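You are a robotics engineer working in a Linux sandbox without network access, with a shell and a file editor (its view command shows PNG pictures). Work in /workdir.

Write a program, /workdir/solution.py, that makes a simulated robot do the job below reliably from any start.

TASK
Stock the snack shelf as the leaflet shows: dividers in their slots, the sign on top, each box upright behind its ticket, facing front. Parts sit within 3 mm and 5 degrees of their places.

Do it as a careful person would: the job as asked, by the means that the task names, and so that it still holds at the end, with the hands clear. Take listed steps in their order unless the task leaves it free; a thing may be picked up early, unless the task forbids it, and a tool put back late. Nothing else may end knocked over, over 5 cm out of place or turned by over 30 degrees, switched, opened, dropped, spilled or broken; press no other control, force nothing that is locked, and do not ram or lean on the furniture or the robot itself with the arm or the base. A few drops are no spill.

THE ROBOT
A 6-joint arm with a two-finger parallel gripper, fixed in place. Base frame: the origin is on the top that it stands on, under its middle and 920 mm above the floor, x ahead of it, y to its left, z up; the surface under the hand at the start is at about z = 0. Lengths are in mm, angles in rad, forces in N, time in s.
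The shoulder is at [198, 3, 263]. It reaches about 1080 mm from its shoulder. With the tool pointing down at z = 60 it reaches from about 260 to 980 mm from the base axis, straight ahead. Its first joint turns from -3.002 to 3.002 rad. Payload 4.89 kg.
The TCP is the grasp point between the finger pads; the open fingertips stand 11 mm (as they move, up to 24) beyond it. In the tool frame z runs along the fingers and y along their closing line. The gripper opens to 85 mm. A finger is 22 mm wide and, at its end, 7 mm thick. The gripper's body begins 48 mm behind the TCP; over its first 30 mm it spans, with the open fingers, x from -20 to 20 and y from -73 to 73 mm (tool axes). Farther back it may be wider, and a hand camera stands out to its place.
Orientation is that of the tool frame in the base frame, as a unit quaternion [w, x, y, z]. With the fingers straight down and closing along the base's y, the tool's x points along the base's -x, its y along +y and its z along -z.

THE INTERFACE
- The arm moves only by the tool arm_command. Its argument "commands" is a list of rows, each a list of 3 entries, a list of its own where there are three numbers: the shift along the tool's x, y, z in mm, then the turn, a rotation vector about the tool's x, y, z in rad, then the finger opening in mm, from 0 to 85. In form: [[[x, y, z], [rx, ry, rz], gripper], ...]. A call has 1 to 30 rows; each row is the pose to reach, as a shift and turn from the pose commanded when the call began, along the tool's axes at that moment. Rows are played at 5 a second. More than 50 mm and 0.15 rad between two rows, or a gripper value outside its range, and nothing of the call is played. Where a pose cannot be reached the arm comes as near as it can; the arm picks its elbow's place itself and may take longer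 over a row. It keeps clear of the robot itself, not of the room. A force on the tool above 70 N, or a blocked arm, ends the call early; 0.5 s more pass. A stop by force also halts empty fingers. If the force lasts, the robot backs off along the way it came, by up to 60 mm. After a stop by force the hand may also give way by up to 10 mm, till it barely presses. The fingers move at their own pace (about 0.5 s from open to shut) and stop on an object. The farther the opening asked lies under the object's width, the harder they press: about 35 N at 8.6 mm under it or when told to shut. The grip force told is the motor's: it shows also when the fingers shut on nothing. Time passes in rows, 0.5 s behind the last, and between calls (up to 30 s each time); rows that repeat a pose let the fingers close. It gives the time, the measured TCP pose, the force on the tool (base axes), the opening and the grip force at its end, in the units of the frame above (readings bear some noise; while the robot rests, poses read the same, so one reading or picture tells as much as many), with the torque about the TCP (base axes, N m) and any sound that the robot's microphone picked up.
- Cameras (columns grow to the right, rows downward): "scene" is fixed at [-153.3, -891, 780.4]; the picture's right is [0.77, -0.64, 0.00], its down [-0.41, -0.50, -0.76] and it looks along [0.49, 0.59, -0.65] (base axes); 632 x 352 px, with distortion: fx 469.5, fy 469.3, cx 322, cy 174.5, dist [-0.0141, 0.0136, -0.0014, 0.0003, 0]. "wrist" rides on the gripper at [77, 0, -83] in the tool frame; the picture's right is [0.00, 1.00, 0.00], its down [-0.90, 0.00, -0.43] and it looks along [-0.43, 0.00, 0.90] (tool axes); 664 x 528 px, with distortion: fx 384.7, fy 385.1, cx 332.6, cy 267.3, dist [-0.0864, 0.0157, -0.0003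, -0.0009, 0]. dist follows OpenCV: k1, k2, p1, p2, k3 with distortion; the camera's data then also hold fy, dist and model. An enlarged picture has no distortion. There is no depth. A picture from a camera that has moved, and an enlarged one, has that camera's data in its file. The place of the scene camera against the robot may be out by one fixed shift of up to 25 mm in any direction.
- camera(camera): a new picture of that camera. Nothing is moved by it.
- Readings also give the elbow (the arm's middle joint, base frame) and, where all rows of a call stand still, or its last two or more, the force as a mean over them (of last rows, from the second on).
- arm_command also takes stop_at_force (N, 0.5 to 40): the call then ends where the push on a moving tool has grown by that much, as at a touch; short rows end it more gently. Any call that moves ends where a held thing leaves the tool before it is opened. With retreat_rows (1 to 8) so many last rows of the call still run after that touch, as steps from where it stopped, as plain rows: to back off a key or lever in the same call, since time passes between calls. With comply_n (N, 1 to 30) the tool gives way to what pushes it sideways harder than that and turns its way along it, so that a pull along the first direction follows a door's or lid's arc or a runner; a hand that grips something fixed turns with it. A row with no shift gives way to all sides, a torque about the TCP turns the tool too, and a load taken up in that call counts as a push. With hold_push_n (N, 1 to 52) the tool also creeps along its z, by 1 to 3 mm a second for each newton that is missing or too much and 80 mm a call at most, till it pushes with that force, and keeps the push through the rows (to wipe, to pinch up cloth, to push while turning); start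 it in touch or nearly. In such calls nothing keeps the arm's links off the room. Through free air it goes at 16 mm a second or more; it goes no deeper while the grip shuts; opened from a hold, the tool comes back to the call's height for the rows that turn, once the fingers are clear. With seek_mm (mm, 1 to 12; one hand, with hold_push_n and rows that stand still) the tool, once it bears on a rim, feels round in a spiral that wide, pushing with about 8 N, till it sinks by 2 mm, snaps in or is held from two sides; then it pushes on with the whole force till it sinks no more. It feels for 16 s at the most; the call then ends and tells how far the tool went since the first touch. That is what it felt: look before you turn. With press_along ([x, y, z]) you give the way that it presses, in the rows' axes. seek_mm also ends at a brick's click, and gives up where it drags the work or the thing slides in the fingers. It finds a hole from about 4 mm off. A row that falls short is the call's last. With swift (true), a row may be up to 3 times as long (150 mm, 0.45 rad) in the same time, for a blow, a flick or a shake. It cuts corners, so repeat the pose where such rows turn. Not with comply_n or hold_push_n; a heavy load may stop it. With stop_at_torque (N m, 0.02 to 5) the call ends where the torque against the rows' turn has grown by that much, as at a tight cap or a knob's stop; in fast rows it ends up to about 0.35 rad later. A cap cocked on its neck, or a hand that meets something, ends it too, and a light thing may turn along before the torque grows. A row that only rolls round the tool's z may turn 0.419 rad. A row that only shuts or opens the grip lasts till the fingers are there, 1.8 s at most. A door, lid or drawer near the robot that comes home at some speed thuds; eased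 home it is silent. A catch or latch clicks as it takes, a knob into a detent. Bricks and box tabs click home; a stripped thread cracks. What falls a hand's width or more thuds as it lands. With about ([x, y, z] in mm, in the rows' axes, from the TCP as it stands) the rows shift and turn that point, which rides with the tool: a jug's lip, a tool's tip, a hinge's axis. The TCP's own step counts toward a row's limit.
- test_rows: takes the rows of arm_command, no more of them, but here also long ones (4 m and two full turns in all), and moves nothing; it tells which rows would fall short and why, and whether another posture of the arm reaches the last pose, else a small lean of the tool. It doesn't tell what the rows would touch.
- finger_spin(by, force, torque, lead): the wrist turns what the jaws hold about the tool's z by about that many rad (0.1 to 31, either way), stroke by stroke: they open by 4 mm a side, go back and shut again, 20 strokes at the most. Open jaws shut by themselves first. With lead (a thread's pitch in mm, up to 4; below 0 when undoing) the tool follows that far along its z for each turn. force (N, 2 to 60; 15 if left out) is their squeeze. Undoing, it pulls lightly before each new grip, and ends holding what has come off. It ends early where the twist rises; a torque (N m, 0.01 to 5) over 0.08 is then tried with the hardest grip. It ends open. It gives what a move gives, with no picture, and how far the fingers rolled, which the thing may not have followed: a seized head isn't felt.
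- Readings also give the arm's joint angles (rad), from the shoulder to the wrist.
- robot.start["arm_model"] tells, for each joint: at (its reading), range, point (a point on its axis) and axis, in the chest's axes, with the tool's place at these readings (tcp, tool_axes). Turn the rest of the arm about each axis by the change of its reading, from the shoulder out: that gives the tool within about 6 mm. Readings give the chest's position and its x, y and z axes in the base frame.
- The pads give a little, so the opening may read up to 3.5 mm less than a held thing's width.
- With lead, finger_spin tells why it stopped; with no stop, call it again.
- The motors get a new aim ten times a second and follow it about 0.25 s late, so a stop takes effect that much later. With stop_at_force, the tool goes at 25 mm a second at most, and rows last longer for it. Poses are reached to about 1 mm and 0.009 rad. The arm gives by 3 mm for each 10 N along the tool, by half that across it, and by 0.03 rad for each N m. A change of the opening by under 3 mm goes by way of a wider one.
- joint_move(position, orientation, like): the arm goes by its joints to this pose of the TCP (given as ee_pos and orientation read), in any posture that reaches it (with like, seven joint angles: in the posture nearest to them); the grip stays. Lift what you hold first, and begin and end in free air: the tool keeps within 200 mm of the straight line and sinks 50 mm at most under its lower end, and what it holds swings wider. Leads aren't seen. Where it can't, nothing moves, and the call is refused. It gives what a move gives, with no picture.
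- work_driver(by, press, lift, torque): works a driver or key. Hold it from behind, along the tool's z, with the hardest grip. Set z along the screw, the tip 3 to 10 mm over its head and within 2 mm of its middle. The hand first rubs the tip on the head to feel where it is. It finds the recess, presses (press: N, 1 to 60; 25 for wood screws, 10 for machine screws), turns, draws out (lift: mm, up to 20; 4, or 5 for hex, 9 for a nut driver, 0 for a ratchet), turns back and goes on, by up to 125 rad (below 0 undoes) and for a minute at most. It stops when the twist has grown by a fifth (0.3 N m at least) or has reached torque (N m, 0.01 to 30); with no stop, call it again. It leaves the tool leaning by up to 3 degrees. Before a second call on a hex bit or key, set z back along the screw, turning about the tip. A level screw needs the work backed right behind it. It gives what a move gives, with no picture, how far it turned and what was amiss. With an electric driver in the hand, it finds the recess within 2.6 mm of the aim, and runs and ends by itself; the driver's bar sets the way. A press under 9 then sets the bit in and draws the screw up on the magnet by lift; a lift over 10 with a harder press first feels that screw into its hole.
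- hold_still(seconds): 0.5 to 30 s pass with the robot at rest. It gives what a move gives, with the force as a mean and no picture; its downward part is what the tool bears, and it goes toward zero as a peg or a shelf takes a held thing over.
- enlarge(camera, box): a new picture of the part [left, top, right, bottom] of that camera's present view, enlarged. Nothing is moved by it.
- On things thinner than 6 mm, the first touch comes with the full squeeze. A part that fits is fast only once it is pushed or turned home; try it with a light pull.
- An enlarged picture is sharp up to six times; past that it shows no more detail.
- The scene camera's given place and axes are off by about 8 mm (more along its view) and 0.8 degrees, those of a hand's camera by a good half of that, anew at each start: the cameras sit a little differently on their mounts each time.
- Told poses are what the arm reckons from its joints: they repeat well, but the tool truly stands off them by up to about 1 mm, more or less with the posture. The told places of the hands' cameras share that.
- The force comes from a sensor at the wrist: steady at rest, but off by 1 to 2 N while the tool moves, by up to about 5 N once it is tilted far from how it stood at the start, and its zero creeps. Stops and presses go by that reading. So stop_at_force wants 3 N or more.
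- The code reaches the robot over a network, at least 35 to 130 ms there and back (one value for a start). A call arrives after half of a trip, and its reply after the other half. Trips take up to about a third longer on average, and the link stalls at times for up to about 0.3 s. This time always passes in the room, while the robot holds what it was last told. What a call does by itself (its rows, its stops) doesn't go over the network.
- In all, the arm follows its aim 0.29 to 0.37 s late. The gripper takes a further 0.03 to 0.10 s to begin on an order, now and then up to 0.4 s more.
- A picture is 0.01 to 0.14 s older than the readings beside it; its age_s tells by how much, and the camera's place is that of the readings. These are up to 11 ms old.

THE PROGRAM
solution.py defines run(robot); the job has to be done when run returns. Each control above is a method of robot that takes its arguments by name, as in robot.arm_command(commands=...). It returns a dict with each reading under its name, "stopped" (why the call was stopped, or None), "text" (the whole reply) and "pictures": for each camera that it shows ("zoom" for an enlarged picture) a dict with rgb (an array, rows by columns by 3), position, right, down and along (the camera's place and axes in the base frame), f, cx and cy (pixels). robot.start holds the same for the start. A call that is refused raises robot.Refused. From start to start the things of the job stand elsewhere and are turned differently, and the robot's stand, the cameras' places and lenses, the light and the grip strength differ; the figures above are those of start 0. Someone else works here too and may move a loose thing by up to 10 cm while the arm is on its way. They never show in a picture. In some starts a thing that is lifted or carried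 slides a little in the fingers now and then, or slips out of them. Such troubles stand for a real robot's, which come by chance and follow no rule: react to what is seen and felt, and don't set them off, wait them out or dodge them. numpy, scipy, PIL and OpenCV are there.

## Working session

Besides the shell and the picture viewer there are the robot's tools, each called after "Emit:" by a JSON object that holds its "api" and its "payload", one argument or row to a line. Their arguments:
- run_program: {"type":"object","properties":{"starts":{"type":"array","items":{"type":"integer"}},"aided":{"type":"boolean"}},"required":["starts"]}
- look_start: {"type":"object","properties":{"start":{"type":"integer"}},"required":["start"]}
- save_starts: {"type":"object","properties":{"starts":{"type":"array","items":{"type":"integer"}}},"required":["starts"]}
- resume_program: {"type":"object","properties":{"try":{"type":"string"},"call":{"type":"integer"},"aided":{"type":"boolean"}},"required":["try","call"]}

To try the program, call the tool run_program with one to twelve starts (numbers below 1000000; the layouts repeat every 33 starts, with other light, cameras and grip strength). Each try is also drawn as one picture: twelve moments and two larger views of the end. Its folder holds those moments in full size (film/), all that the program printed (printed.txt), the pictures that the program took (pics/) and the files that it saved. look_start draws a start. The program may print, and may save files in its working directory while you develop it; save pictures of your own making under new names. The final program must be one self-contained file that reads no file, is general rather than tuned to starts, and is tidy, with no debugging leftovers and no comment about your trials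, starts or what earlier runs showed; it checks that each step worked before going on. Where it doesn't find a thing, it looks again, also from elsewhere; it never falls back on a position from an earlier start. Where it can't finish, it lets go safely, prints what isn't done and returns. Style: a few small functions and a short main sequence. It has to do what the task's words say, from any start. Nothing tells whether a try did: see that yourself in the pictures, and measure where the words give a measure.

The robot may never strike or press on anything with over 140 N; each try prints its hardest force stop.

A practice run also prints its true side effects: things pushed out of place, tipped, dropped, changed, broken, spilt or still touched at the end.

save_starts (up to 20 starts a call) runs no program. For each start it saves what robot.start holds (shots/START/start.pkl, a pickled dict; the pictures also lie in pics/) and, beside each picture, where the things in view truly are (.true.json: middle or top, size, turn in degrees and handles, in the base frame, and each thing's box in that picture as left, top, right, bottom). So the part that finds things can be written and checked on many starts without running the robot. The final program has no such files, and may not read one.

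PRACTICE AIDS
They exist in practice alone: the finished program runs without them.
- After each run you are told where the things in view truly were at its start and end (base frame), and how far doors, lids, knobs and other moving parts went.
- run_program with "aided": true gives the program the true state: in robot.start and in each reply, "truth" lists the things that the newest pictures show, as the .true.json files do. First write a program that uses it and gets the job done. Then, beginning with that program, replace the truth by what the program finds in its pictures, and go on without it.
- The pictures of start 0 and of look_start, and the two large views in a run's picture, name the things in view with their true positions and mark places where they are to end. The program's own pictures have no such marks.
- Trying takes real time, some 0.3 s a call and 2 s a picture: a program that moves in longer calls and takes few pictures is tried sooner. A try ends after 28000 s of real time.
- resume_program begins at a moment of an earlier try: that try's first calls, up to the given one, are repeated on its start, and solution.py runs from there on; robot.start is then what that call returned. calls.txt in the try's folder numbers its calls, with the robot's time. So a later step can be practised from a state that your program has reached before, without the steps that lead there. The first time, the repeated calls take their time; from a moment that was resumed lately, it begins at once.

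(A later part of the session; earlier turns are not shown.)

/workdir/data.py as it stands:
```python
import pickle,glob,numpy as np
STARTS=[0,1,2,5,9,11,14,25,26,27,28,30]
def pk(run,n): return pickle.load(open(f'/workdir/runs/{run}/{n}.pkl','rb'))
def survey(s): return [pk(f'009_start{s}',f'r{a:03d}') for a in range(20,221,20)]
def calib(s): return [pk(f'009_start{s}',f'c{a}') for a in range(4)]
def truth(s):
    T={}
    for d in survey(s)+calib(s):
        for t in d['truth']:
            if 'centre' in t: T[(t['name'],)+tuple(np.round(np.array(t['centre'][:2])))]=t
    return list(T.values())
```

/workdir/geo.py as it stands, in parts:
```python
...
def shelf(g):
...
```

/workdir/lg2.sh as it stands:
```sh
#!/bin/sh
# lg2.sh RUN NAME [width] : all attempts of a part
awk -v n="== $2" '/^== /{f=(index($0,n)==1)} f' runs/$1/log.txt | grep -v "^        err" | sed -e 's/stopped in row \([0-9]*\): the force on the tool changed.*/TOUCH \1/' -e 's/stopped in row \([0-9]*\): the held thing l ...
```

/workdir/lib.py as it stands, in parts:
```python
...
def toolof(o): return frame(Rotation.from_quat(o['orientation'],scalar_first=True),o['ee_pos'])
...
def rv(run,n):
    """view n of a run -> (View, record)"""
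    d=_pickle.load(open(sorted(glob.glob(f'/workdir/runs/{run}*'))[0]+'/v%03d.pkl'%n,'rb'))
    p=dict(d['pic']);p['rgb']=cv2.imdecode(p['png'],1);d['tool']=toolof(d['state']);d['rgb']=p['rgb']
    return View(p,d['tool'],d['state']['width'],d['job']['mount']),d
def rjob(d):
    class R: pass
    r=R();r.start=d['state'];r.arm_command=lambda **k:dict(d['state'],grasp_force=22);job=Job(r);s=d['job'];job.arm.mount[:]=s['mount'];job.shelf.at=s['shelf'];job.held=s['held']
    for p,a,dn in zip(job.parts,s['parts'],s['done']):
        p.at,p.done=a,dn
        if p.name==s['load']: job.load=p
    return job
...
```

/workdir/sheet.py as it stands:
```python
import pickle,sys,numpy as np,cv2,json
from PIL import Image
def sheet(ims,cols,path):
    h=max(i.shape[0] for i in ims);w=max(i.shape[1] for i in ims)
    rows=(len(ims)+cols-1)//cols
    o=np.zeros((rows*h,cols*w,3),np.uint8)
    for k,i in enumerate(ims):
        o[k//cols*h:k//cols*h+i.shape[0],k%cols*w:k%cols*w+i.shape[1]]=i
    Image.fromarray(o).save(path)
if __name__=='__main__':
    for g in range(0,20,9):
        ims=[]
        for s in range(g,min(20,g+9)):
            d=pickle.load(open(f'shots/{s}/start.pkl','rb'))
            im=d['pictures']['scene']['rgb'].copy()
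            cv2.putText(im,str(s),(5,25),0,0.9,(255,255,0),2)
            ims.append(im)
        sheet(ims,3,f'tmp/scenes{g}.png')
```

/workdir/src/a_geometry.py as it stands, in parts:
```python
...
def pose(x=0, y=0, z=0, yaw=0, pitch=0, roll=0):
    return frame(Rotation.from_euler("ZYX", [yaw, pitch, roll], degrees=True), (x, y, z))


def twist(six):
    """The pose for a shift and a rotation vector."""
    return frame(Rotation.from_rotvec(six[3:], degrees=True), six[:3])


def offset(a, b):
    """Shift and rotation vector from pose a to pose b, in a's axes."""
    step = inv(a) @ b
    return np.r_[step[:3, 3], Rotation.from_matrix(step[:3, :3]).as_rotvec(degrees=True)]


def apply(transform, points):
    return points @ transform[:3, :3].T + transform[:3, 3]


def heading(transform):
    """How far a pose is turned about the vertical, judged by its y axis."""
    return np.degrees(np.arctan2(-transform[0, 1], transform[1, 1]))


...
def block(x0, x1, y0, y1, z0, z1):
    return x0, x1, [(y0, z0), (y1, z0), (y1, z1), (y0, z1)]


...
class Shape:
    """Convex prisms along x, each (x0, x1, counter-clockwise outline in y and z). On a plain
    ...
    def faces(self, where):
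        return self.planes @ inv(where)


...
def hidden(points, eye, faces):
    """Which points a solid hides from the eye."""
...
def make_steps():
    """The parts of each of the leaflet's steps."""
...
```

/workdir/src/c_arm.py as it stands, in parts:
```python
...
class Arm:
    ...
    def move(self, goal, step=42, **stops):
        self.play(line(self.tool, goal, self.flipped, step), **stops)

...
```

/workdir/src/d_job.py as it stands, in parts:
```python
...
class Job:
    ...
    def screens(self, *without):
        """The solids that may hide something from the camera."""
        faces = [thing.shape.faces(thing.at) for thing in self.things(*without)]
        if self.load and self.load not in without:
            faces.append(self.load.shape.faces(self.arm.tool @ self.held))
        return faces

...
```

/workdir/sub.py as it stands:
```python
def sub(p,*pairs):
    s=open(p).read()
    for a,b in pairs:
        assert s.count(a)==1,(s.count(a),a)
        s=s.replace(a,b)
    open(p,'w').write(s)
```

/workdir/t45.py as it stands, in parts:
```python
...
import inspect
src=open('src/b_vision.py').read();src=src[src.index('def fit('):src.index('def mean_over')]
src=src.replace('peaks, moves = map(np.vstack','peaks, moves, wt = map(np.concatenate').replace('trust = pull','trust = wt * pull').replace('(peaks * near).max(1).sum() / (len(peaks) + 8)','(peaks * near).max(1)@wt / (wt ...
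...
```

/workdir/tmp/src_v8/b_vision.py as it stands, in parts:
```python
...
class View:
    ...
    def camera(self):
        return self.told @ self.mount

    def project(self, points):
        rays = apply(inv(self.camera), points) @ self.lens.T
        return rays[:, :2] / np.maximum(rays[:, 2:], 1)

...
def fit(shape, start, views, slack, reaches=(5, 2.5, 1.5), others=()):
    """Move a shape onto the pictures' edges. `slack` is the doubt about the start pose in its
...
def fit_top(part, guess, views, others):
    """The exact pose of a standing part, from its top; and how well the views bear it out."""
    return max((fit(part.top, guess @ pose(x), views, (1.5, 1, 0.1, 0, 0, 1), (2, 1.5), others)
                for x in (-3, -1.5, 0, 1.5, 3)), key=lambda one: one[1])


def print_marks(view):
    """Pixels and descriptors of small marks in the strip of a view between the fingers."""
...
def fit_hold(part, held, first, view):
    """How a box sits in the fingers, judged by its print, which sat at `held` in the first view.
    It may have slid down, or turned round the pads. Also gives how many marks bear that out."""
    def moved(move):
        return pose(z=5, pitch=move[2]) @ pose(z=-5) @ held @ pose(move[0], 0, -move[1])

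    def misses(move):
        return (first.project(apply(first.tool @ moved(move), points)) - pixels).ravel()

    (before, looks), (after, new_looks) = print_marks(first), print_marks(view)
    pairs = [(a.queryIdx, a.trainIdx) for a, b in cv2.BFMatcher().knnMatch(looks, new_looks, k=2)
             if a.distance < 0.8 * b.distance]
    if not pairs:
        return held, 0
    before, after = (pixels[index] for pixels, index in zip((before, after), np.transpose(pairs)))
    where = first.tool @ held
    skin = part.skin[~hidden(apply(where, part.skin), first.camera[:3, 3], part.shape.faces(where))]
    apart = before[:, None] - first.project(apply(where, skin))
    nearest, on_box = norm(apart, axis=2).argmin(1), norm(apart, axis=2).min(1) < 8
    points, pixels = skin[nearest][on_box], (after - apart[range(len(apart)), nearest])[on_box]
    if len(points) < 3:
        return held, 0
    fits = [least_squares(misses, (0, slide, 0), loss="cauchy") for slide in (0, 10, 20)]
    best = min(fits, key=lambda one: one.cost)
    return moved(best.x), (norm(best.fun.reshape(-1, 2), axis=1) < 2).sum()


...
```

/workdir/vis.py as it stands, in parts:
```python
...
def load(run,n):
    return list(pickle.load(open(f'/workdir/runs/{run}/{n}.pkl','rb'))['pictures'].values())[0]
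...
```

View /workdir/tmp/a.png

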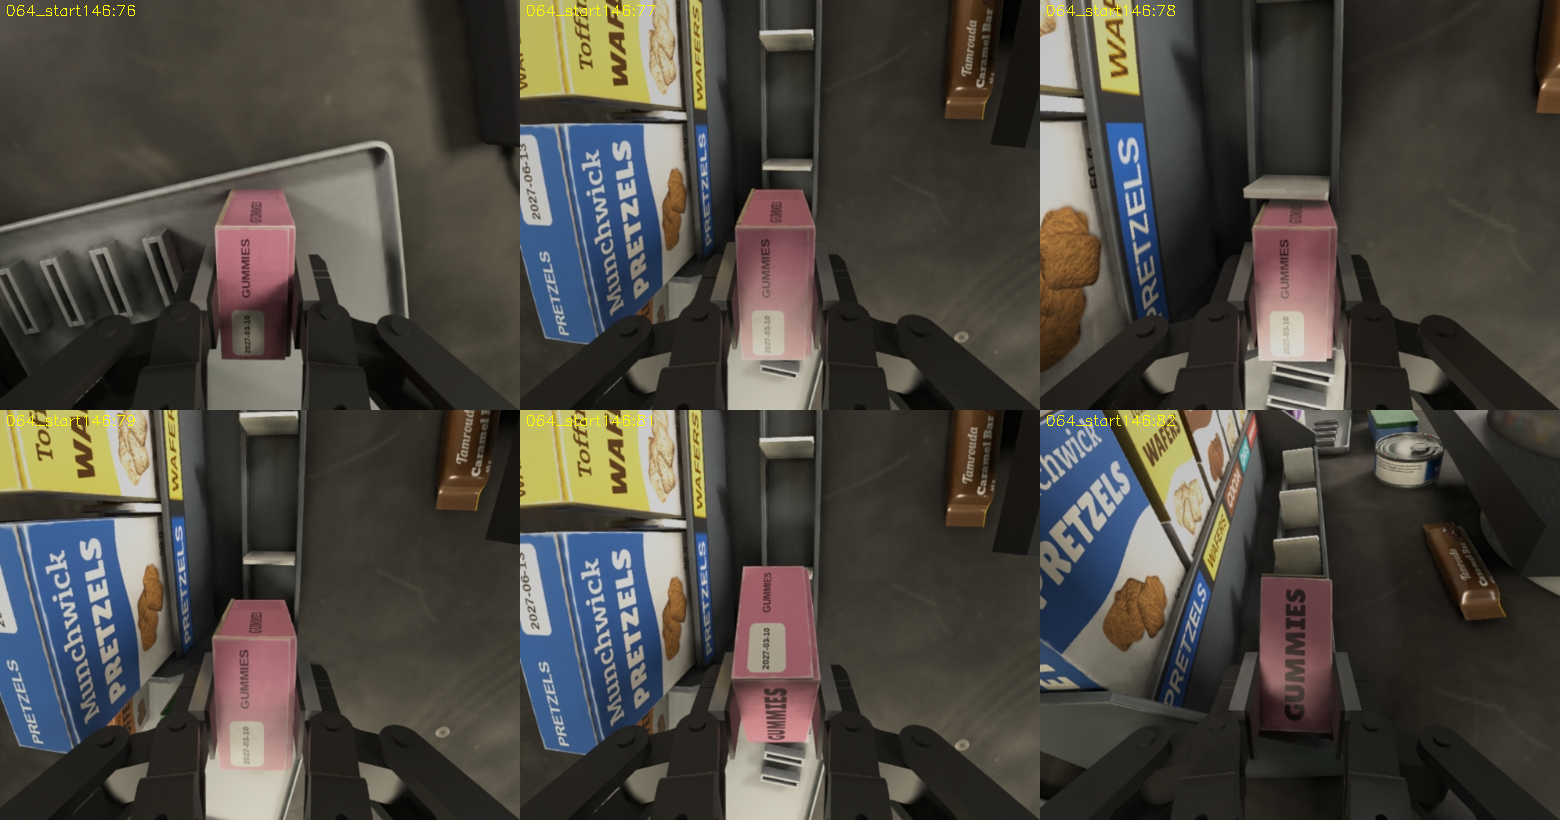

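```bash
cd /workdir; cat > t52.py <<'E'
"""collect matched marks for held boxes"""
from lib import *
import pickle,sys,os
PARTS={p.name:p for p in sum(make_steps(),[])}
out=[]
for r in sorted(glob.glob('runs/06[134]_*')):
    run=os.path.basename(r);first=None
    for f in sorted(glob.glob(r+'/v*.pkl')):
        n=int(f[-7:-4]);d=pickle.load(open(f,'rb'));name=d['job']['load']
        if not name or PARTS[name].skin is None: first=None;continue
        v,d=rv(run,n);part=PARTS[name]
        t=next((t for t in d['truth'] or [] if name[:3] in t['name'] and 'yaw' in t),None)
        if first is None: first=(v,d,print_marks(v),t);continue
        fv,fd,(before,looks),t0=first;held=fd['job']['held']
        after,new=print_marks(v)
        pairs=[(a.queryIdx,a.trainIdx) for a,b in cv2.BFMatcher().knnMatch(looks,new,k=2) if a.distance<0.8*b.distance]
        if not pairs: continue
        before,after=(p[i] for p,i in zip((before,after),np.transpose(pairs)))
        where=fv.tool@held
        skin=part.skin[~hidden(apply(where,part.skin),fv.camera[:3,3],part.shape.faces(where))]
        apart=before[:,None]-fv.project(apply(where,skin))
        nearest,on=norm(apart,axis=2).argmin(1),norm(apart,axis=2).min(1)<8
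        points,pixels=skin[nearest][on],(after-apart[range(len(apart)),nearest])[on]
        if t is None or t0 is None: continue
        c=np.array([0,0,-part.size[2]/2])
        # truth displacement of the centre in the part frame
        e=lambda t,v:(t['centre']-apply(v.tool@held,c))@(v.tool@held)[:3,:3]
        out.append(dict(run=run,n=n,name=name,held=held,points=points,pixels=pixels,cam=inv(fv.tool)@fv.camera,lens=fv.lens,w0=fd['state']['width'],w=d['state']['width'],true=e(t,v)-e(t0,fv),tilt=t.get('tilt'),btilt=np.degrees(np.arccos(min(1,(v.tool@held)[2,2]))),z=v.tool[2,3],h=part.size[2]))
pickle.dump(out,open('tmp/holds.pkl','wb'));print(len(out))
E
time python3 t52.py
```

```text
536
real	2m12.078s
user	2m50.609s
sys	0m14.455s
```

```bash
cd /workdir; cat > t53.py <<'E'
from lib import *
import pickle,sys
H=pickle.load(open('tmp/holds.pkl','rb'))
def fith(h,mode):
    held,points,pixels=h['held'],h['points'],h['pixels']
    if len(points)<3: return None
    if 's' in mode: points=points*(1,h['w']/h['w0'],1)
    def moved(m):
        M=pose(z=5,pitch=m[2])@pose(z=-5)@held@pose(m[0],0,-m[1])
        if len(m)>3: M=M@pose(y=m[3],roll=m[4],yaw=m[5])
        return M
    def misses(m):
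        P=points*(1,1+m[6]/30,1) if len(m)>6 else points
        r=apply(inv(h['cam'])@moved(m),P)@h['lens'].T
        e=(r[:,:2]/r[:,2:]-pixels).ravel()
        return np.r_[e,m[3:6]*1.0,m[6:]*float(mode[-1]) if len(m)>6 else []]
    k=3+3*('6' in mode[:-1] or mode[-1]=='6')+('f' in mode)
    fits=[least_squares(misses,np.r_[0,s,np.zeros(k-2)],loss='cauchy') for s in (0,10,20)]
    b=min(fits,key=lambda o:o.cost);M=moved(b.x)
    c=np.array([0,0,-h['h']/2]);d=(apply(M,c)-apply(held,c))@held[:3,:3]
    return d-h['true'],b.x,(norm(b.fun[:2*len(points)].reshape(-1,2),axis=1)<2).sum()
R={}
for mode in sys.argv[1:]:
    R[mode]=[fith(h,mode) for h in H]
    E=np.array([r[0] for r in R[mode] if r and r[2]>12]);print(mode,len(E),'sd',E.std(0),'n>2',(abs(E)>2).sum(0),'n>3',(abs(E)>3).sum(0))
for i,h in enumerate(H):
    if any(R[m][i] and R[m][i][2]>12 and abs(R[m][i][0][[0,2]]).max()>2.4 for m in R):
        print(h['run'][2:],h['n'],h['name'][:4],h['w0'],h['w'],'true',h['true'].round(0),h['tilt'],round(h['btilt']),'|',*['%s m%d'%(R[m][i][0][[0,2]].round(0),R[m][i][2]) for m in R])
E
time python3 t53.py n s 6 s6 2>&1 | cut -c1-190
```

```text
n 523 sd [0.91 0.53 0.69] n>2 [20  0 15] n>3 [10  0  2]
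s 523 sd [0.88 0.53 0.72] n>2 [20  0 14] n>3 [10  0  3]
6 525 sd [1.04 0.56 1.42] n>2 [1 1 2] n>3 [1 0 1]
s6 525 sd [1.04 0.63 1.44] n>2 [1 2 2] n>3 [1 1 2]
3_start132 132 almo 28.3 28.3 true [-1.  0. -0.] 7 7 | [-3.  2.] m26 [-3.  2.] m26 [ 1. -0.] m27 [ 1. -0.] m27
3_start133 95 almo 28.5 28.5 true [ 0. -0. -0.] 7 7 | [-3.  2.] m79 [-3.  2.] m79 [0. 0.] m79 [0. 0.] m79
3_start137 98 almo 28.5 28.5 true [-0.  0. -6.] 6 7 | [-4.  3.] m80 [-4.  3.] m80 [ 0. -0.] m80 [ 0. -0.] m80
3_start153 88 toff 28.8 28.3 true [ 0. -0. -0.] 7 7 | [-4.  3.] m88 [-5.  3.] m88 [ 1. -0.] m94 [-1.  1.] m94
3_start154 68 oats 28.4 28.4 true [ 0. -0. -4.] 9 9 | [-3.  1.] m54 [-3.  1.] m54 [-0. -1.] m59 [-0. -1.] m59
3_start158 104 almo 28.5 28.5 true [ 0. -0. -0.] 6 7 | [-3.  2.] m73 [-3.  2.] m73 [-0.  0.] m74 [-0.  0.] m74
4_start133 88 toff 28.5 28.5 true [ 0. -1.  0.] 7 7 | [-5.  3.] m92 [-5.  3.] m92 [-0. -0.] m98 [-0. -0.] m98
4_start133 98 almo 28.5 28.5 true [ 1.  0. -1.] 7 7 | [-4.  3.] m88 [-4.  3.] m88 [-0.  1.] m92 [-0.  1.] m92
4_start146 78 gumm 26.9 28.3 true [-2. -0.  1.] 6 7 | [7. 4.] m69 [4. 2.] m71 [ 2. -0.] m74 [ 2. -1.] m74
4_start146 80 gumm 26.9 28.0 true [4. 0. 0.] 56 7 | [ 31. -17.] m11 [ 1. -7.] m34 [ 1. -3.] m34 [ 1. -6.] m34
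4_start146 81 gumm 26.9 28.0 true [ 5.  0. -0.] 56 7 | [ 1. -2.] m32 [ 22. -21.] m6 [ 20. -31.] m20 [ 20. -31.] m20
4_start146 102 toff 28.3 28.3 true [ 1.  0. -4.] 7 7 | [-3.  2.] m95 [-3.  2.] m95 [-1.  1.] m96 [-1.  1.] m96
4_start148 58 wafe 29.5 29.5 true [ 1.  1. -0.] 9 9 | [ 3. -1.] m50 [ 3. -1.] m50 [-1. -0.] m52 [-1. -0.] m52
4_start151 78 gumm 27.2 27.2 true [-1.  0.  0.] 6 7 | [-3.  3.] m73 [-3.  3.] m73 [ 1. -0.] m100 [ 1. -0.] m100
4_start151 83 mint 28.4 28.4 true [ 0. -1.  0.] 6 7 | [-3.  1.] m104 [-3.  1.] m104 [-0. -0.] m110 [-0. -0.] m110
4_start158 88 toff 28.5 28.5 true [ 1. -1. -0.] 7 7 | [-4.  2.] m87 [-4.  2.] m87 [-1.  1.] m90 [-1.  1.] m90
4_start158 98 almo 28.5 28.5 true [-0.  1. -1.] 7 7 | [-3.  3.] m77 [-3.  3.] m77 [0. 1.] m78 [0. 1.] m78
4_start160 98 toff 28.8 28.8 true [-1. -0. -1.] 7 7 | [-3.  3.] m72 [-3.  3.] m72 [1. 0.] m72 [1. 0.] m72
4_start161 98 almo 28.8 28.4 true [ -0.  -1. -10.] 7 7 | [ 5. -4.] m75 [ 4. -4.] m75 [ 0. -1.] m75 [-0. -1.] m75
real	0m44.505s
user	0m44.579s
sys	0m0.051s
```

```bash
cd /workdir; cat > t54.py <<'E'
from lib import *
import pickle,sys
H=pickle.load(open('tmp/holds.pkl','rb'))
def fith(h,w,starts):
    held,points,pixels=h['held'],h['points'],h['pixels']
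    if len(points)<3: return None
    piv=pose(z=5)@pose(z=0)
    def moved(m): return pose(z=5) @ twist(m) @ pose(z=-5) @ held
    def misses(m):
        r=apply(inv(h['cam'])@moved(m),points)@h['lens'].T
        return np.r_[(r[:,:2]/r[:,2:]-pixels).ravel(),m[1::2]*w]
    fits=[least_squares(misses,(0,0,s,0,p,0),loss='cauchy') for s,p in starts]
    b=min(fits,key=lambda o:o.cost);M=moved(b.x)
    c=np.array([0,0,-h['h']/2]);d=(apply(M,c)-apply(held,c))@held[:3,:3]
    c=2*c;foot=(apply(M,c)-apply(held,c))@held[:3,:3]
    return d-h['true'],b.x,(norm(b.fun[:2*len(points)].reshape(-1,2),axis=1)<2).sum(),foot
for w in (1,3):
    R=[fith(h,w,[(0,0),(10,0),(20,0),(0,-45),(0,45)]) for h in H]
    ok=[(r,h) for r,h in zip(R,H) if r and r[2]>12]
    E=np.array([r[0] for r,h in ok if h['tilt']<15]);print(w,len(E),'sd',E.std(0),'n>2',(abs(E)>2).sum(0))
    hov=[r for i,(r,h) in enumerate(ok) if i==0 or ok[i-1][1]['n']!=h['n']-1 or ok[i-1][1]['run']!=h['run']]
    print(' hover',len(hov),'sd',np.array([r[1] for r in hov]).std(0),'foot',np.array([r[3] for r in hov]).std(0),abs(np.array([r[3] for r in hov])).max(0))
    for r,h in zip(R,H):
        if r and (h['tilt']>15 or r[2]<20 or abs(r[0]).max()>2.2): print('  ',h['run'],h['n'],h['name'],h['tilt'],r[0].round(0),r[1].round(0),r[2],len(h['points']))
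E
time python3 t54.py | cut -c1-150
```

```text
1 522 sd [0.57 0.56 0.43] n>2 [0 1 0]
 hover 260 sd [0.15 0.03 1.51 0.1  0.2  0.03] foot [0.16 0.1  1.52] [ 1.77  0.56 11.36]
   063_start153 93 fig rolls 27 [ 0.  1. -2.] [ 13.  -0.  18.   0. -26.   0.] 50 67
   064_start146 80 gummies 56 [ 1. -0. -3.] [ 22.  -0.  16.   0. -55.  -0.] 34 48
   064_start146 81 gummies 56 [ 1. -0. -7.] [ 21.  -0.  19.  -0. -52.  -1.] 31 46
   064_start146 82 gummies 56 [24. -3. 30.] [ 28.   3. -16.  -0.  11.   2.] 5 20
   064_start146 83 gummies 58 [ 5. -3. 46.] [ 27.   3. -29.   0. -34.  -0.] 4 15
   064_start146 84 gummies 57 [ 5. -3. 69.] [ 36.   4. -47.  -1. -50.   0.] 3 18
   064_start146 85 gummies 57 [ 5. -3. 53.] [ 30.   4. -35.   0. -40.  -0.] 2 19
   064_start146 86 gummies 58 [40. -3. 38.] [ 39.   3. -20.   1.  33.   3.] 4 22
   064_start146 87 gummies 58 [30. -1. 30.] [ 33.   2. -16.   3.  18.   4.] 2 23
   064_start146 88 gummies 58 [18. -3. 32.] [ 32.   3. -21.  -0.   1.   1.] 3 15
   064_start146 89 gummies 58 [26. -3. 26.] [ 33.   3. -15.   0.  15.   1.] 4 19
   064_start146 90 gummies 60 [ 7. -2.  5.] [ 25.   2.   4.   0. -10.  -0.] 2 20
   064_start146 91 gummies 60 [21. -2. 25.] [ 34.   3. -14.   0.   9.   1.] 3 16
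   064_start146 92 gummies 62 [24. -3. 23.] [ 36.   3. -13.   0.  14.   1.] 4 21
   064_start151 109 almonds 6 [ 1.  3. -0.] [-0.  1.  0. -3. -0. -1.] 100 111
3 522 sd [0.56 0.54 0.43] n>2 [0 0 0]
 hover 260 sd [0.15 0.03 1.51 0.09 0.2  0.03] foot [0.16 0.08 1.52] [ 1.77  0.53 11.36]
   063_start153 93 fig rolls 27 [ 0.  1. -2.] [ 13.  -0.  18.  -0. -26.   0.] 50 67
   064_start146 80 gummies 56 [ 1. -0. -3.] [ 22.  -0.  16.   0. -55.  -0.] 34 48
   064_start146 81 gummies 56 [ 1. -0. -6.] [ 21.  -0.  19.   0. -53.  -1.] 31 46
   064_start146 82 gummies 56 [25. -3. 31.] [ 29.   3. -16.  -0.  11.   0.] 5 20
   064_start146 83 gummies 58 [ 6. -3. 45.] [ 27.   3. -29.   0. -34.  -0.] 4 15
   064_start146 84 gummies 57 [11. -4. 30.] [ 24.   5. -16.   0. -13.  -1.] 8 18
   064_start146 85 gummies 57 [ 5. -3. 53.] [ 30.   4. -35.   0. -40.  -0.] 2 19
   064_start146 86 gummies 58 [27. -3. 26.] [ 31.   3. -13.   0.  16.   2.] 5 22
   064_start146 87 gummies 58 [30. -3. 30.] [ 33.   3. -17.   0.  18.   4.] 1 23
   064_start146 88 gummies 58 [15. -3. 35.] [ 32.   3. -24.  -0.  -5.   0.] 3 15
   064_start146 89 gummies 58 [26. -4. 26.] [ 33.   3. -15.   0.  15.   0.] 4 19
   064_start146 90 gummies 60 [ 7. -2.  5.] [ 25.   2.   4.   0. -10.  -0.] 2 20
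   064_start146 91 gummies 60 [21. -2. 25.] [ 34.   3. -14.   0.   9.   1.] 3 16
   064_start146 92 gummies 62 [24. -4. 24.] [ 37.   3. -14.  -0.  14.   0.] 4 21
real	0m44.959s
user	0m45.033s
sys	0m0.056s
```

```bash
cd /workdir; cat > e3.py <<'E'
from sub import sub
sub('src/b_vision.py',
('''    It may have slid down, or turned round the pads. Also gives how many marks bear that out."""
    def moved(move):
        return pose(z=5, pitch=move[2]) @ pose(z=-5) @ held @ pose(move[0], 0, -move[1])

    def misses(move):
        return (first.project(apply(first.tool @ moved(move), points)) - pixels).ravel()
''','''    It may have slid or turned on the pads, and given a little in the other three ways. Also
    gives how many marks bear that out."""
    def misses(move):
        return np.append(first.project(apply(first.tool @ twist(move) @ held, points)) - pixels, 2 * move[1::2])
'''),
('''    fits = [least_squares(misses, (0, slide, 0), loss="cauchy") for slide in (0, 10, 20)]
    best = min(fits, key=lambda one: one.cost)
    return moved(best.x), (norm(best.fun.reshape(-1, 2), axis=1) < 2).sum()
''','''    best = min((least_squares(misses, (0, 0, slide, 0, turn, 0), loss="cauchy")
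                for slide, turn in ((0, 0), (10, 0), (20, 0), (0, -45), (0, 45))), key=lambda one: one.cost)
    return twist(best.x) @ held, (norm(best.fun[:-3].reshape(-1, 2), axis=1) < 2).sum()
'''))
E
python3 e3.py; ./lg2.sh 064_start160 gummies 150 | grep -v "test:" | sed -n '12,60p'; ./lg2.sh 064_start151 "fig rolls" 150 | grep -v "test:" | sed -n '8,24p'
```

```text
 #388 n=3 t=608 [244.6, 479.6, 51.9] F [0.4, 0.0, 0.7] w 25.6 3.6 
 SQUEEZE 27.6 25.6 3.6 None
 #389 view 76
 held truth - belief [-0.6 -0.9 -0.3] -93.0 0
 #390 n=5 t=609 [244.5, 479.6, 76.8] F [0.7, -0.1, -1.2] w 25.6 3.6 
 #392 n=13 t=613 [276.1, 192.8, 164.8] F [0.4, -0.1, -0.5] w 25.6 3.4 
 #393 view 77
 held truth - belief [-0.2 0.1 -0.3] -89.0 7
 TRUTH gummy box [244.0, 480.0, 34.0] -93.0 -> [278.0, 194.0, 147.0] -89.0 7
 fit check_hold [-0. 0. -0.] marks 149
 fit track_shelf [ 0. 0.6 0. -0. -0. 0. ] support 0.76 (340.5 25.6 0.7 | -89.0)
 #394 n=11 t=616 [276.5, 192.7, 121.9] F [0.4, 0.0, -0.4] w 25.6 3.5 
 #395 n=15 t=620 [275.9, 192.0, 71.1] F [0.4, 0.0, 0.7] w 25.6 3.6 
 #396 view 78
 held truth - belief [ 0. -0.3 -0.6] -89.0 7
 TRUTH gummy box [278.0, 194.0, 147.0] -89.0 -> [278.0, 193.0, 53.0] -89.0 7
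 fit check_hold [-0.1 0.1 0. ] marks 110
 lower miss [ 0.2 -0.2 -0.6 -0.2 0.1 -0.2] True
 #397 n=3 t=622 [275.9, 191.9, 70.2] F [0.3, 0.2, -0.2] w 39.7 0.5 
 #398 n=6 t=624 [275.5, 192.0, 125.8] F [0.5, 0.1, -0.5] w 39.7 0.1 
 #400 n=4 t=626 [283.3, 194.0, 165.9] F [0.2, 0.2, -0.7] w 60.5 0.1 
 #401 view 79
 TRUTH gummy box [278.0, 193.0, 53.0] -89.0 -> [281.0, 193.0, 52.0] -89.0 0
 fit verify [ 0.4 -0.6 -0.3] support 0.59
 in_place False
 #403 n=7 t=628 [332.1, 194.7, 215.8] F [-0.1, 0.0, -0.2] w 60.5 0.1 
 #404 view 80
 fit verify [ 1.6 0.5 -0.1] support 0.29
 in_place False
!! TROUBLE gummies it is not in its place
 #405 n=6 t=630 [332.2, 194.8, 266.2] F [0.7, -0.1, -0.4] w 60.5 0.0 
== gummies None real 1054 cpu 64
 #407 n=9 t=633 [367.9, 257.7, 340.0] F [-0.2, -0.3, -0.6] w 60.5 0.0 
 #408 joint n=0 t=638 [368.0, 257.2, 340.0] F [0.0, -0.4, -0.7] w 60.5 0.0 
 #411 n=25 t=645 [333.4, 150.6, 339.6] F [1.1, -0.1, -0.1] w 85.3 0.0 
 #412 n=6 t=647 [322.7, 130.3, 339.7] F [0.9, -0.1, 0.6] w 85.3 0.1 
 #413 view 81
 #415 n=5 t=649 [455.2, 220.3, 339.8] F [0.3, -0.3, 0.3] w 85.3 0.1 
 #416 view 82
 #418 n=7 t=651 [330.6, 401.7, 341.4] F [0.8, -0.1, 0.5] w 85.3 0.0 
 #419 view 83
 cands r 220 0.78 (54, 30, 60) (279.6 193.0 82.9 | -88.3) t2; 0.74 (54, 30, 60) (279.6 192.9 83.7 | -88.9) t1; 0.47 (54, 30, 60) (281.2 192.8 85.2 | 9
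 #429 n=9 t=657 [321.6, 131.7, 339.9] F [0.8, -0.1, 0.6] w 85.3 0.1 
 #430 view 84
 zoom [237, 300, 459, 476] ['zoom'] (524, 664, 3)
 #431 view 85
 #433 n=5 t=660 [453.8, 223.0, 340.0] F [0.6, -0.7, 0.7] w 85.3 0.0 
 #434 view 86
 zoom [405, 275, 626, 451] ['zoom'] (524, 664, 3)
 #451 n=2 t=648 [362.9, -270.5, 146.0] F [-0.3, 0.1, 0.0] w 44.0 0.1 
 #452 n=18 t=653 [363.5, -269.7, 60.6] F [-0.5, -0.5, 0.2] w 44.0 0.0 
 #453 n=3 t=654 [363.7, -270.0, 60.9] F [0.0, -0.3, 0.5] w 26.7 2.8 
 SQUEEZE 27.6 26.7 2.8 None
 #454 view 91
 held truth - belief [ 0.4 -0. -0. ] -92.0 0
 #455 n=5 t=656 [363.6, -269.7, 85.6] F [-0.5, 0.0, -0.9] w 26.7 2.0 
 #457 n=13 t=659 [317.5, -49.1, 181.4] F [-0.2, -0.4, -0.9] w 26.7 1.5 
 #458 view 92
 held truth - belief [ 0.1 -0.6 0.3] -94.0 7
 TRUTH fig roll box [364.0, -270.0, 41.0] -92.0 -> [320.0, -50.0, 162.0] -94.0 7
 fit check_hold [0. 0. 0.] marks 184
 fit track_shelf [-0.8 -0.3 -0.1 0. 0. 0.1] support 0.76 (383.1 18.4 -0.5 | -93.4)
 #459 n=13 t=663 [316.5, -49.8, 130.2] F [-0.5, -0.1, -0.6] w 26.7 2.1 
 #460 n=15 t=667 [316.8, -48.5, 79.1] F [-0.5, -0.2, 0.9] w 29.3 0.1 TOUCH 15
 #461 view 93
 held truth - belief [-0.2 -0.2 0.6] -93.0 6
```

```bash
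cd /workdir; cat > t55.py <<'E'
"""error budget of box placements"""
from lib import *
import pickle,sys,os
PARTS={p.name:p for p in sum(make_steps(),[])}
out=[]
for r in sorted(glob.glob('runs/06[134]_*')):
    run=os.path.basename(r);D=[pickle.load(open(f,'rb')) for f in sorted(glob.glob(r+'/v*.pkl'))]
    ts=next(t for d in D[::-1] for t in d['truth'] or [] if 'stepped' in t['name'])
    yaw=np.mean([heading(d['job']['shelf']) for d in D[40:]]);TS=pose(*ts['centre'][:2],0,yaw)
    for i in range(3,len(D)-1):
        name=D[i]['job']['load']
        if not name or PARTS[name].skin is None or D[i+1]['job']['load'] or D[i-2]['job']['load']!=name or D[i-3]['job']['load']: continue
        part=PARTS[name];c=np.array([0,0,-part.size[2]/2])
        T=lambda d:next((t['centre'] for t in d['truth'] or [] if name[:3] in t['name'] and 'yaw' in t),None)
        if T(D[i+1]) is None: continue
        final=(T(D[i+1])-apply(TS@part.place,c))@TS[:3,:3]
        if norm(final)>5: continue
        row=dict(run=run,name=name,final=final[:2],n=i+1)
        first,_=rv(run,i-1)
        for key,n in (('hov',i),('low',i+1)):
            v,d=rv(run,n);job=rjob(d);held,m=fit_hold(part,D[i-2]['job']['held'],first,v)
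            S0=D[i]['job']['shelf'];job.held=held
            row[key+'_belief']=((apply(v.tool@held,2*c)-apply(S0@part.place,2*c))@S0[:3,:3])[:2]
            w,s=fit_top(part,v.tool@held,[v],[]);row[key+'_top']=offset(v.tool@held,w)[:2];row[key+'_tops']=s
            w,s=fit(job.shelf.shape,S0,[v],(2,2,0.3,0,0,0.2),(3,1.5),job.screens(job.shelf));row[key+'_shelf']=offset(S0@part.place,w@part.place)[:2];row[key+'_shelfs']=s
            row[key+'_true']=((T(d)-apply(v.tool@held,c))@S0[:3,:3])[:2] if T(d) is not None else np.zeros(2)
        row['shelf_true']=offset(S0@part.place,TS@part.place)[:2]
        w,s=fit_top(part,first.tool@D[i-2]['job']['held'],[first],[]);row['first_top']=offset(first.tool@D[i-2]['job']['held'],w)[:2]
        v,d=rv(run,i+2);job=rjob(d);p2=next(p for p in job.parts if p.name==name);w,s=fit_top(part,S0@part.place,[v],job.screens(p2));row['ver']=offset(S0@part.place,w)[:2]
        w,s=fit(job.shelf.shape,S0,[v],(2,2,0.3,0,0,0.2),(3,1.5),job.screens(job.shelf));row['ver_shelf']=offset(S0@part.place,w@part.place)[:2]
        row['lean']=np.degrees(np.arccos(min(1,(toolof(D[i]['state'])@held)[2,2])));row['flip']=D[i]['state']['joint angles'][5]<0
        row['cam']=np.sign(toolof(D[i]['state'])[:3,0]@S0[:3,0])
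        out.append(row)
pickle.dump(out,open('tmp/budget.pkl','wb'));print(len(out))
E
time python3 t55.py
```

```text
241
real	3m16.080s
user	3m53.682s
sys	0m16.158s
```

```bash
cd /workdir; cat > t56.py <<'E'
import pickle,numpy as np
np.set_printoptions(precision=2,suppress=True,linewidth=170)
B=pickle.load(open('tmp/budget.pkl','rb'))
G=lambda k:np.array([b[k] for b in B])
F=G('final');runs=G('run')
def demean(X):
    X=X.copy()
    for r in set(runs): X[runs==r]-=X[runs==r].mean(0)
    return X
print('final',F.mean(0),F.std(0),'within-run',demean(F).std(0))
for k in B[0]:
    if isinstance(B[0][k],np.ndarray) and k!='final':
        X=G(k);print('%-12s'%k,'mean',X.mean(0),'sd',X.std(0),'corr',[round(np.corrcoef(demean(X)[:,i],demean(F)[:,i])[0,1],2) for i in (0,1)])
print('supports',[np.percentile(G(k),[5,50]) for k in ('hov_tops','low_tops','hov_shelfs','low_shelfs')])
for name,P in (('low belief',G('low_belief')),('+top',G('low_belief')+G('hov_top')),('+top-shelf',G('low_belief')+G('low_top')-G('low_shelf')),('-shelf',G('low_belief')-G('low_shelf')),('ver',G('ver')),('ver-shelf',G('ver')-G('ver_shelf')),('truth before release',G('low_belief')+G('low_true')-G('shelf_true'))):
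    print(name,'resid',(F-P).mean(0),(F-P).std(0),demean(F-P).std(0))
for key in ('name','flip','cam'):
  for n in sorted(set(G(key))):
    m=G(key)==n;print(key,n,m.sum(),F[m].mean(0),F[m].std(0),'belief',G('low_belief')[m].mean(0),'true',G('low_true')[m].mean(0),'shelf',G('shelf_true')[m].mean(0))
print(np.sort(np.linalg.norm(F,axis=1))[-15:])
E
python3 t56.py
```

```text
final [-0.23 -0.02] [0.97 0.93] within-run [0.83 0.69]
hov_belief   mean [-0.03 -0.9 ] sd [0.69 0.98] corr [np.float64(-0.12), np.float64(-0.07)]
hov_top      mean [0.14 0.25] sd [0.94 0.51] corr [np.float64(0.19), np.float64(-0.13)]
hov_shelf    mean [-0.01 -0.  ] sd [0.15 0.02] corr [np.float64(0.08), np.float64(-0.09)]
hov_true     mean [-0.19  0.04] sd [0.89 0.44] corr [np.float64(0.67), np.float64(0.01)]
low_belief   mean [ 0.09 -0.7 ] sd [0.45 0.57] corr [np.float64(0.3), np.float64(0.34)]
low_top      mean [0.19 0.17] sd [0.92 0.55] corr [np.float64(0.19), np.float64(-0.16)]
low_shelf    mean [0.03 0.18] sd [0.37 0.3 ] corr [np.float64(-0.06), np.float64(0.03)]
low_true     mean [-0.18 -0.07] sd [0.92 0.49] corr [np.float64(0.64), np.float64(-0.01)]
shelf_true   mean [ 0.11 -0.03] sd [0.71 0.8 ] corr [np.float64(-0.23), np.float64(-0.14)]
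first_top    mean [0.16 0.14] sd [0.85 0.51] corr [np.float64(0.09), np.float64(-0.2)]
ver          mean [-0.04  0.22] sd [0.85 0.69] corr [np.float64(0.6), np.float64(0.76)]
ver_shelf    mean [0.01 0.06] sd [0.34 0.23] corr [np.float64(-0.19), np.float64(-0.02)]
supports [array([0.63, 0.79]), array([0.59, 0.8 ]), array([0.67, 0.76]), array([0.62, 0.76])]
low belief resid [-0.32  0.68] [0.94 0.96] [0.81 0.72]
+top resid [-0.46  0.43] [1.26 1.01] [1.09 0.85]
+top-shelf resid [-0.48  0.69] [1.21 1.  ] [1.07 0.87]
-shelf resid [-0.29  0.86] [0.98 0.95] [0.87 0.75]
ver resid [-0.2  -0.24] [0.82 0.66] [0.72 0.46]
ver-shelf resid [-0.19 -0.18] [0.79 0.61] [0.7  0.44]
truth before release resid [-0.03  0.72] [0.41 0.75] [0.39 0.73]
name almonds 30 [-0.18 -0.09] [0.93 0.83] belief [ 0.27 -0.64] true [-0.3  -0.21] shelf [ 0.15 -0.14]
name cocoa 30 [-0.09  0.28] [1.   0.77] belief [ 0.09 -1.08] true [-0.16 -0.05] shelf [0.03 0.06]
name fig rolls 29 [0.15 0.08] [0.91 0.88] belief [ 0.15 -0.72] true [ 0.18 -0.01] shelf [0.22 0.02]
name gummies 28 [ 0.02 -0.94] [0.85 0.78] belief [ 0.12 -0.93] true [ 0.01 -0.04] shelf [ 0.08 -0.02]
name mints 30 [-0.58  0.09] [0.96 0.81] belief [ 0.05 -0.9 ] true [-0.46 -0.05] shelf [0.08 0.04]
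name oats 5 [-0.71  1.42] [0.8  0.68] belief [ 0.07 -0.48] true [-0.47 -0.47] shelf [ 0.29 -0.55]
name pretzels 30 [-0.29  0.05] [0.71 0.78] belief [-0.1   0.05] true [-0.29  0.01] shelf [-0.13 -0.04]
name toffee 30 [-0.64 -0.32] [0.96 0.86] belief [ 0.08 -0.67] true [-0.39 -0.2 ] shelf [ 0.19 -0.07]
name wafers 29 [-0.16  0.41] [1.08 0.82] belief [ 0.03 -0.77] true [0.02 0.04] shelf [0.21 0.01]
flip False 118 [-0.16  0.12] [1.01 0.88] belief [ 0.04 -0.66] true [-0.25 -0.04] shelf [-0.07  0.02]
flip True 123 [-0.31 -0.15] [0.92 0.95] belief [ 0.13 -0.74] true [-0.12 -0.11] shelf [ 0.27 -0.07]
cam -1.0 180 [-0.37  0.01] [0.94 0.96] belief [ 0.12 -0.67] true [-0.41 -0.09] shelf [ 0.05 -0.08]
cam 1.0 61 [ 0.16 -0.12] [0.92 0.81] belief [-0.01 -0.79] true [ 0.48 -0.02] shelf [0.26 0.11]
[2.41 2.43 2.45 2.46 2.5  2.53 2.57 2.61 2.65 2.67 2.68 2.74 2.75 2.92 3.22]
```

```bash
cd /workdir; cat >> t56.py <<'E'
print('-----')
cam=G('cam');X=(G('hov_true')[:,0]+G('low_true')[:,0])/2;names=G('name');ST=G('shelf_true')[:,0]
for r in sorted(set(runs)):
    m=runs==r;print(r[2:],'tool-x',np.round(X[m]*cam[m],1),'mean %.1f'%(X[m]*cam[m]).mean(),'| fin',np.round((F[m,0]*cam[m]).mean(),1),'shelf',np.round((ST[m]*cam[m]).mean(),1))
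A=np.array([[ (runs[i]==r)*cam[i] for r in sorted(set(runs))]+[names[i]==n for n in sorted(set(names))] for i in range(len(B))],float)
s=np.linalg.lstsq(A,X,rcond=None)[0];print('resid',(X-A@s).std(),dict(zip(sorted(set(names)),s[-9:].round(2))))
A=np.array([[ (runs[i]==r)*cam[i] for r in sorted(set(runs))]+[(names[i]==n)*cam[i] for n in sorted(set(names))] for i in range(len(B))],float)
s=np.linalg.lstsq(A,X,rcond=None)[0];print('resid',(X-A@s).std(),dict(zip(sorted(set(names)),s[-9:].round(2))))
E
python3 t56.py | sed -n '/-----/,$p' | sed 's/np.str_//g; s/np.float64//g'
```

```text
-----
1_start101 tool-x [ 0.6  0.9  1.4  0.8  1.8  0.7  0.9 -1.1] mean 0.7 | fin 0.5 shelf 0.1
1_start102 tool-x [ 0.8  0.8 -0.3  0.5 -0.2  1.4  1.3  0.2  0.7] mean 0.6 | fin 1.0 shelf -0.6
1_start103 tool-x [ 0.9 -0.3  0.6  0.8  0.8 -0.5 -0.9 -0.2] mean 0.1 | fin -0.2 shelf 0.3
1_start20 tool-x [ 0.5  1.  -0.9  1.1  0.2  0.4 -0.5 -0.6] mean 0.1 | fin 0.7 shelf -0.9
1_start48 tool-x [ 0.3  0.5  0.6 -0.2  0.8  1.4  1.2  1.6] mean 0.8 | fin -0.1 shelf 0.6
1_start58 tool-x [ 1.1 -0.1  0.9 -0.9 -0.4  1.3  0.6] mean 0.4 | fin -0.1 shelf 0.3
3_start132 tool-x [-1.  -2.8  0.6  0.9 -0.9  0.6 -0.4  0.5] mean -0.3 | fin -0.5 shelf 0.1
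3_start133 tool-x [ 0.2  0.3  0.4 -0.6 -0.4  0.2  0.2  0.9] mean 0.2 | fin 0.2 shelf -0.2
3_start137 tool-x [-1.   2.2  1.  -0.3  0.4 -0.1  1.8  0.4] mean 0.5 | fin 1.4 shelf -0.8
3_start138 tool-x [ 0.3 -0.4 -0.2  0.9  1.3 -0.3 -0.7 -1. ] mean -0.0 | fin 0.1 shelf 0.1
3_start139 tool-x [ 0.8 -0.4  0.8  0.6  1.8  0.4  0.7  0.2] mean 0.6 | fin 0.5 shelf -0.1
3_start140 tool-x [ 0.2 -0.3  0.3  0.8  1.   1.2  0.4  0.4] mean 0.5 | fin -0.0 shelf 0.2
3_start141 tool-x [1.4 0.8 2.5 0.5 2.  0.3 0.8 1.1] mean 1.2 | fin 1.2 shelf 0.1
3_start142 tool-x [ 0.8  0.6  1.6  0.1  0.8  0.5  1.9 -0.7] mean 0.7 | fin 0.7 shelf 0.2
3_start143 tool-x [-0.2  0.1 -0.5 -0.5  0.7  0.2  1.1  0.5] mean 0.2 | fin 0.3 shelf -0.1
3_start153 tool-x [-0.3  1.7 -0.4 -1.3 -0.2 -0.8 -0.4] mean -0.3 | fin -0.2 shelf -0.1
3_start154 tool-x [-0.5  1.3 -0.6 -0.2  1.1  0.3  1.2  0.2 -0.2] mean 0.3 | fin 0.3 shelf 0.0
3_start158 tool-x [ 0.1  0.5  0.2 -0.4 -0.3 -0.8 -0.1 -0.4] mean -0.1 | fin -0.1 shelf -0.1
4_start133 tool-x [ 0.4 -0.6  0.8  0.   1.1 -0.2 -0.2  0.2  0.3] mean 0.2 | fin 0.2 shelf 0.0
4_start144 tool-x [ 1.4 -0.5  1.7  0.3  1.3  1.6  0.8  1.5] mean 1.0 | fin 0.9 shelf -0.0
4_start145 tool-x [-0.   0.4 -0.1  0.6  0.5  1.6  0.2  0.4] mean 0.4 | fin 0.4 shelf 0.1
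4_start146 tool-x [ 1.1  1.8 -0.   0.   1.4 -0.7  1.5] mean 0.7 | fin -0.3 shelf 1.0
4_start148 tool-x [-0.1 -1.1 -0.   1.   0.1 -0.5  0.6  0.5] mean 0.1 | fin 0.3 shelf 0.0
4_start149 tool-x [-0.6  1.  -1.5 -0.6  1.2 -0.   1.3 -0.9] mean -0.0 | fin 0.4 shelf -0.3
4_start151 tool-x [ 0.5  0.8  0.5  0.7 -0.3  0.6  0.4  0.4] mean 0.5 | fin -0.3 shelf 0.3
4_start156 tool-x [0.9 0.4 0.9 1.2 1.  1.4 0.8 0.7 0.8] mean 0.9 | fin 0.2 shelf 0.6
4_start158 tool-x [-0.1 -1.1 -0.2 -0.5  0.2 -1.4 -0.5 -0.9] mean -0.6 | fin -0.2 shelf -0.4
4_start159 tool-x [-0.5  0.5 -0.3  0.2  0.6  0.2  1.6  1.4] mean 0.5 | fin -0.1 shelf 0.4
4_start160 tool-x [ 1.5 -0.2  1.3 -0.1  1.7  2.3  1.3  0.8] mean 1.1 | fin 0.8 shelf 0.2
4_start161 tool-x [1.2 0.8 0.5 1.5 1.1 0.9 0.9 1.1] mean 1.0 | fin 1.3 shelf -0.3
resid 0.6666179230357868 {('almonds'): (0.03), ('cocoa'): (0.13), ('fig rolls'): (0.23), ('gummies'): (0.18), ('mints'): (-0.12), ('oats'): (0.01), ('pretzels'): (0.06), ('toffee'): (-0.15), ('wafers'): (-0.13)}
resid 0.6718389603924054 {('almonds'): (0.23), ('cocoa'): (0.28), ('fig rolls'): (0.44), ('gummies'): (0.26), ('mints'): (0.48), ('oats'): (0.29), ('pretzels'): (0.29), ('toffee'): (0.31), ('wafers'): (0.18)}
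```

```bash
cd /workdir; cat > t57.py <<'E'
"""approach views of boxes"""
from lib import *
import pickle,sys,os
PARTS={p.name:p for p in sum(make_steps(),[])}
out=[]
for r in sorted(glob.glob('runs/06[134]_*')):
    run=os.path.basename(r);D=[pickle.load(open(f,'rb')) for f in sorted(glob.glob(r+'/v*.pkl'))]
    for i in range(3,len(D)-1):
        name=D[i]['job']['load']
        if not name or PARTS[name].skin is None or D[i-1]['job']['load']: continue
        part=PARTS[name];c=np.array([0,0,-part.size[2]/2])
        T=lambda d:next((t['centre'] for t in d['truth'] or [] if name[:3] in t['name'] and 'yaw' in t),None)
        if T(D[i-1]) is None or T(D[i]) is None or T(D[i-1])[2]>60: continue
        job=rjob(D[i]);p=job.load;at=p.at;v,d=rv(run,i);job.load=None
        tool=toolof(D[i]['state']);cam=np.sign(tool[:3,0]@at[:3,0])
        row=dict(run=run,n=i,name=name,cam=cam,at=at,true=np.array(T(D[i-1])),vis=((T(D[i-1])-apply(at,c))@at[:3,:3])*cam,hold=((T(D[i])-apply(tool@job.held,c))@at[:3,:3])*cam,moved=(np.subtract(T(D[i]),T(D[i-1]))@at[:3,:3])*cam,
                 rot=offset(v.tool,tool)[3:],w=part.size[0])
        oth=job.screens(p);half=part.size[0]/2-.4
        for key,sh,sl in (('rim',Shape([block(-half,half,-14.6,14.6,-.5,0)],1.5),(1.5,1,.1,0,0,1)),('full',part.outline,(1.5,1,.1,0,0,1)),('z',part.top,(1.5,1,1,0,0,1))):
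            w,s=fit(sh,at,[v],sl,(2,1.5),oth);row[key]=offset(at,w)[:3]*cam
        out.append(row)
pickle.dump(out,open('tmp/appr.pkl','wb'));print(len(out))
E
time python3 t57.py; cat > t58.py <<'E'
import pickle,numpy as np
np.set_printoptions(precision=2,suppress=True,linewidth=170)
B=pickle.load(open('tmp/appr.pkl','rb'))
G=lambda k:np.array([b[k] for b in B]);runs=G('run');names=G('name')
def demean(X):
    X=X.copy()
    for r in set(runs): X[runs==r]-=X[runs==r].mean(0)
    return X
for k in ('vis','hold','moved','rot'): print(k,G(k).mean(0),G(k).std(0),demean(G(k)).std(0))
for k in ('rim','full','z'): X=G('vis')-G(k);print(k,X.mean(0),X.std(0),demean(X).std(0))
for n in sorted(set(names)):
    for c in (-1,1):
        m=(names==n)&(G('cam')==c)
        if m.any(): print(n,c,m.sum(),demean(G('vis'))[m].mean(0)[:2],demean(G('vis'))[m].std(0)[:2])
E
python3 t58.py
```

```text
261
vis [0.34 0.15 0.12] [0.82 0.63 0.23] [0.7  0.53 0.22]
hold [0.38 0.01 0.12] [0.84 0.44 0.23] [0.72 0.43 0.22]
moved [ 0.04 -0.14 -0.  ] [0.33 0.72 0.  ] [0.32 0.62 0.  ]
rot [-0.01  0.02 -0.13] [0.3  0.28 0.99] [0.28 0.27 0.83]
rim [0.28 0.19 0.12] [0.86 0.65 0.24] [0.74 0.55 0.22]
full [0.11 0.07 0.12] [0.8  0.66 0.24] [0.68 0.56 0.22]
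z [0.15 0.16 0.48] [0.9  0.64 1.07] [0.79 0.54 0.99]
almonds -1 27 [-0.15 -0.03] [0.59 0.5 ]
almonds 1 3 [0.01 0.65] [1.22 0.64]
cocoa -1 28 [-0.06 -0.16] [0.7  0.44]
cocoa 1 2 [1.27 0.28] [0.27 0.2 ]
fig rolls -1 14 [-0.15  0.08] [0.42 0.46]
fig rolls 1 16 [ 0.39 -0.43] [0.52 0.67]
gummies -1 37 [-0.    0.02] [0.6  0.37]
gummies 1 8 [0.35 0.01] [0.96 0.61]
mints -1 22 [0.16 0.24] [0.75 0.53]
mints 1 8 [-0.23 -0.13] [0.83 0.27]
oats -1 6 [-0.02  0.02] [0.44 0.34]
oats 1 1 [-0.17  0.83] [0. 0.]
pretzels -1 29 [0.05 0.01] [0.61 0.39]
pretzels 1 1 [-0.57  0.44] [0. 0.]
toffee -1 23 [ 0.05 -0.11] [0.63 0.67]
toffee 1 7 [-0.06 -0.04] [0.71 0.6 ]
wafers -1 11 [-0.2   0.18] [0.73 0.34]
wafers 1 18 [-0.26  0.15] [0.9 0.6]
real	0m21.925s
user	0m22.350s
sys	0m0.573s
```

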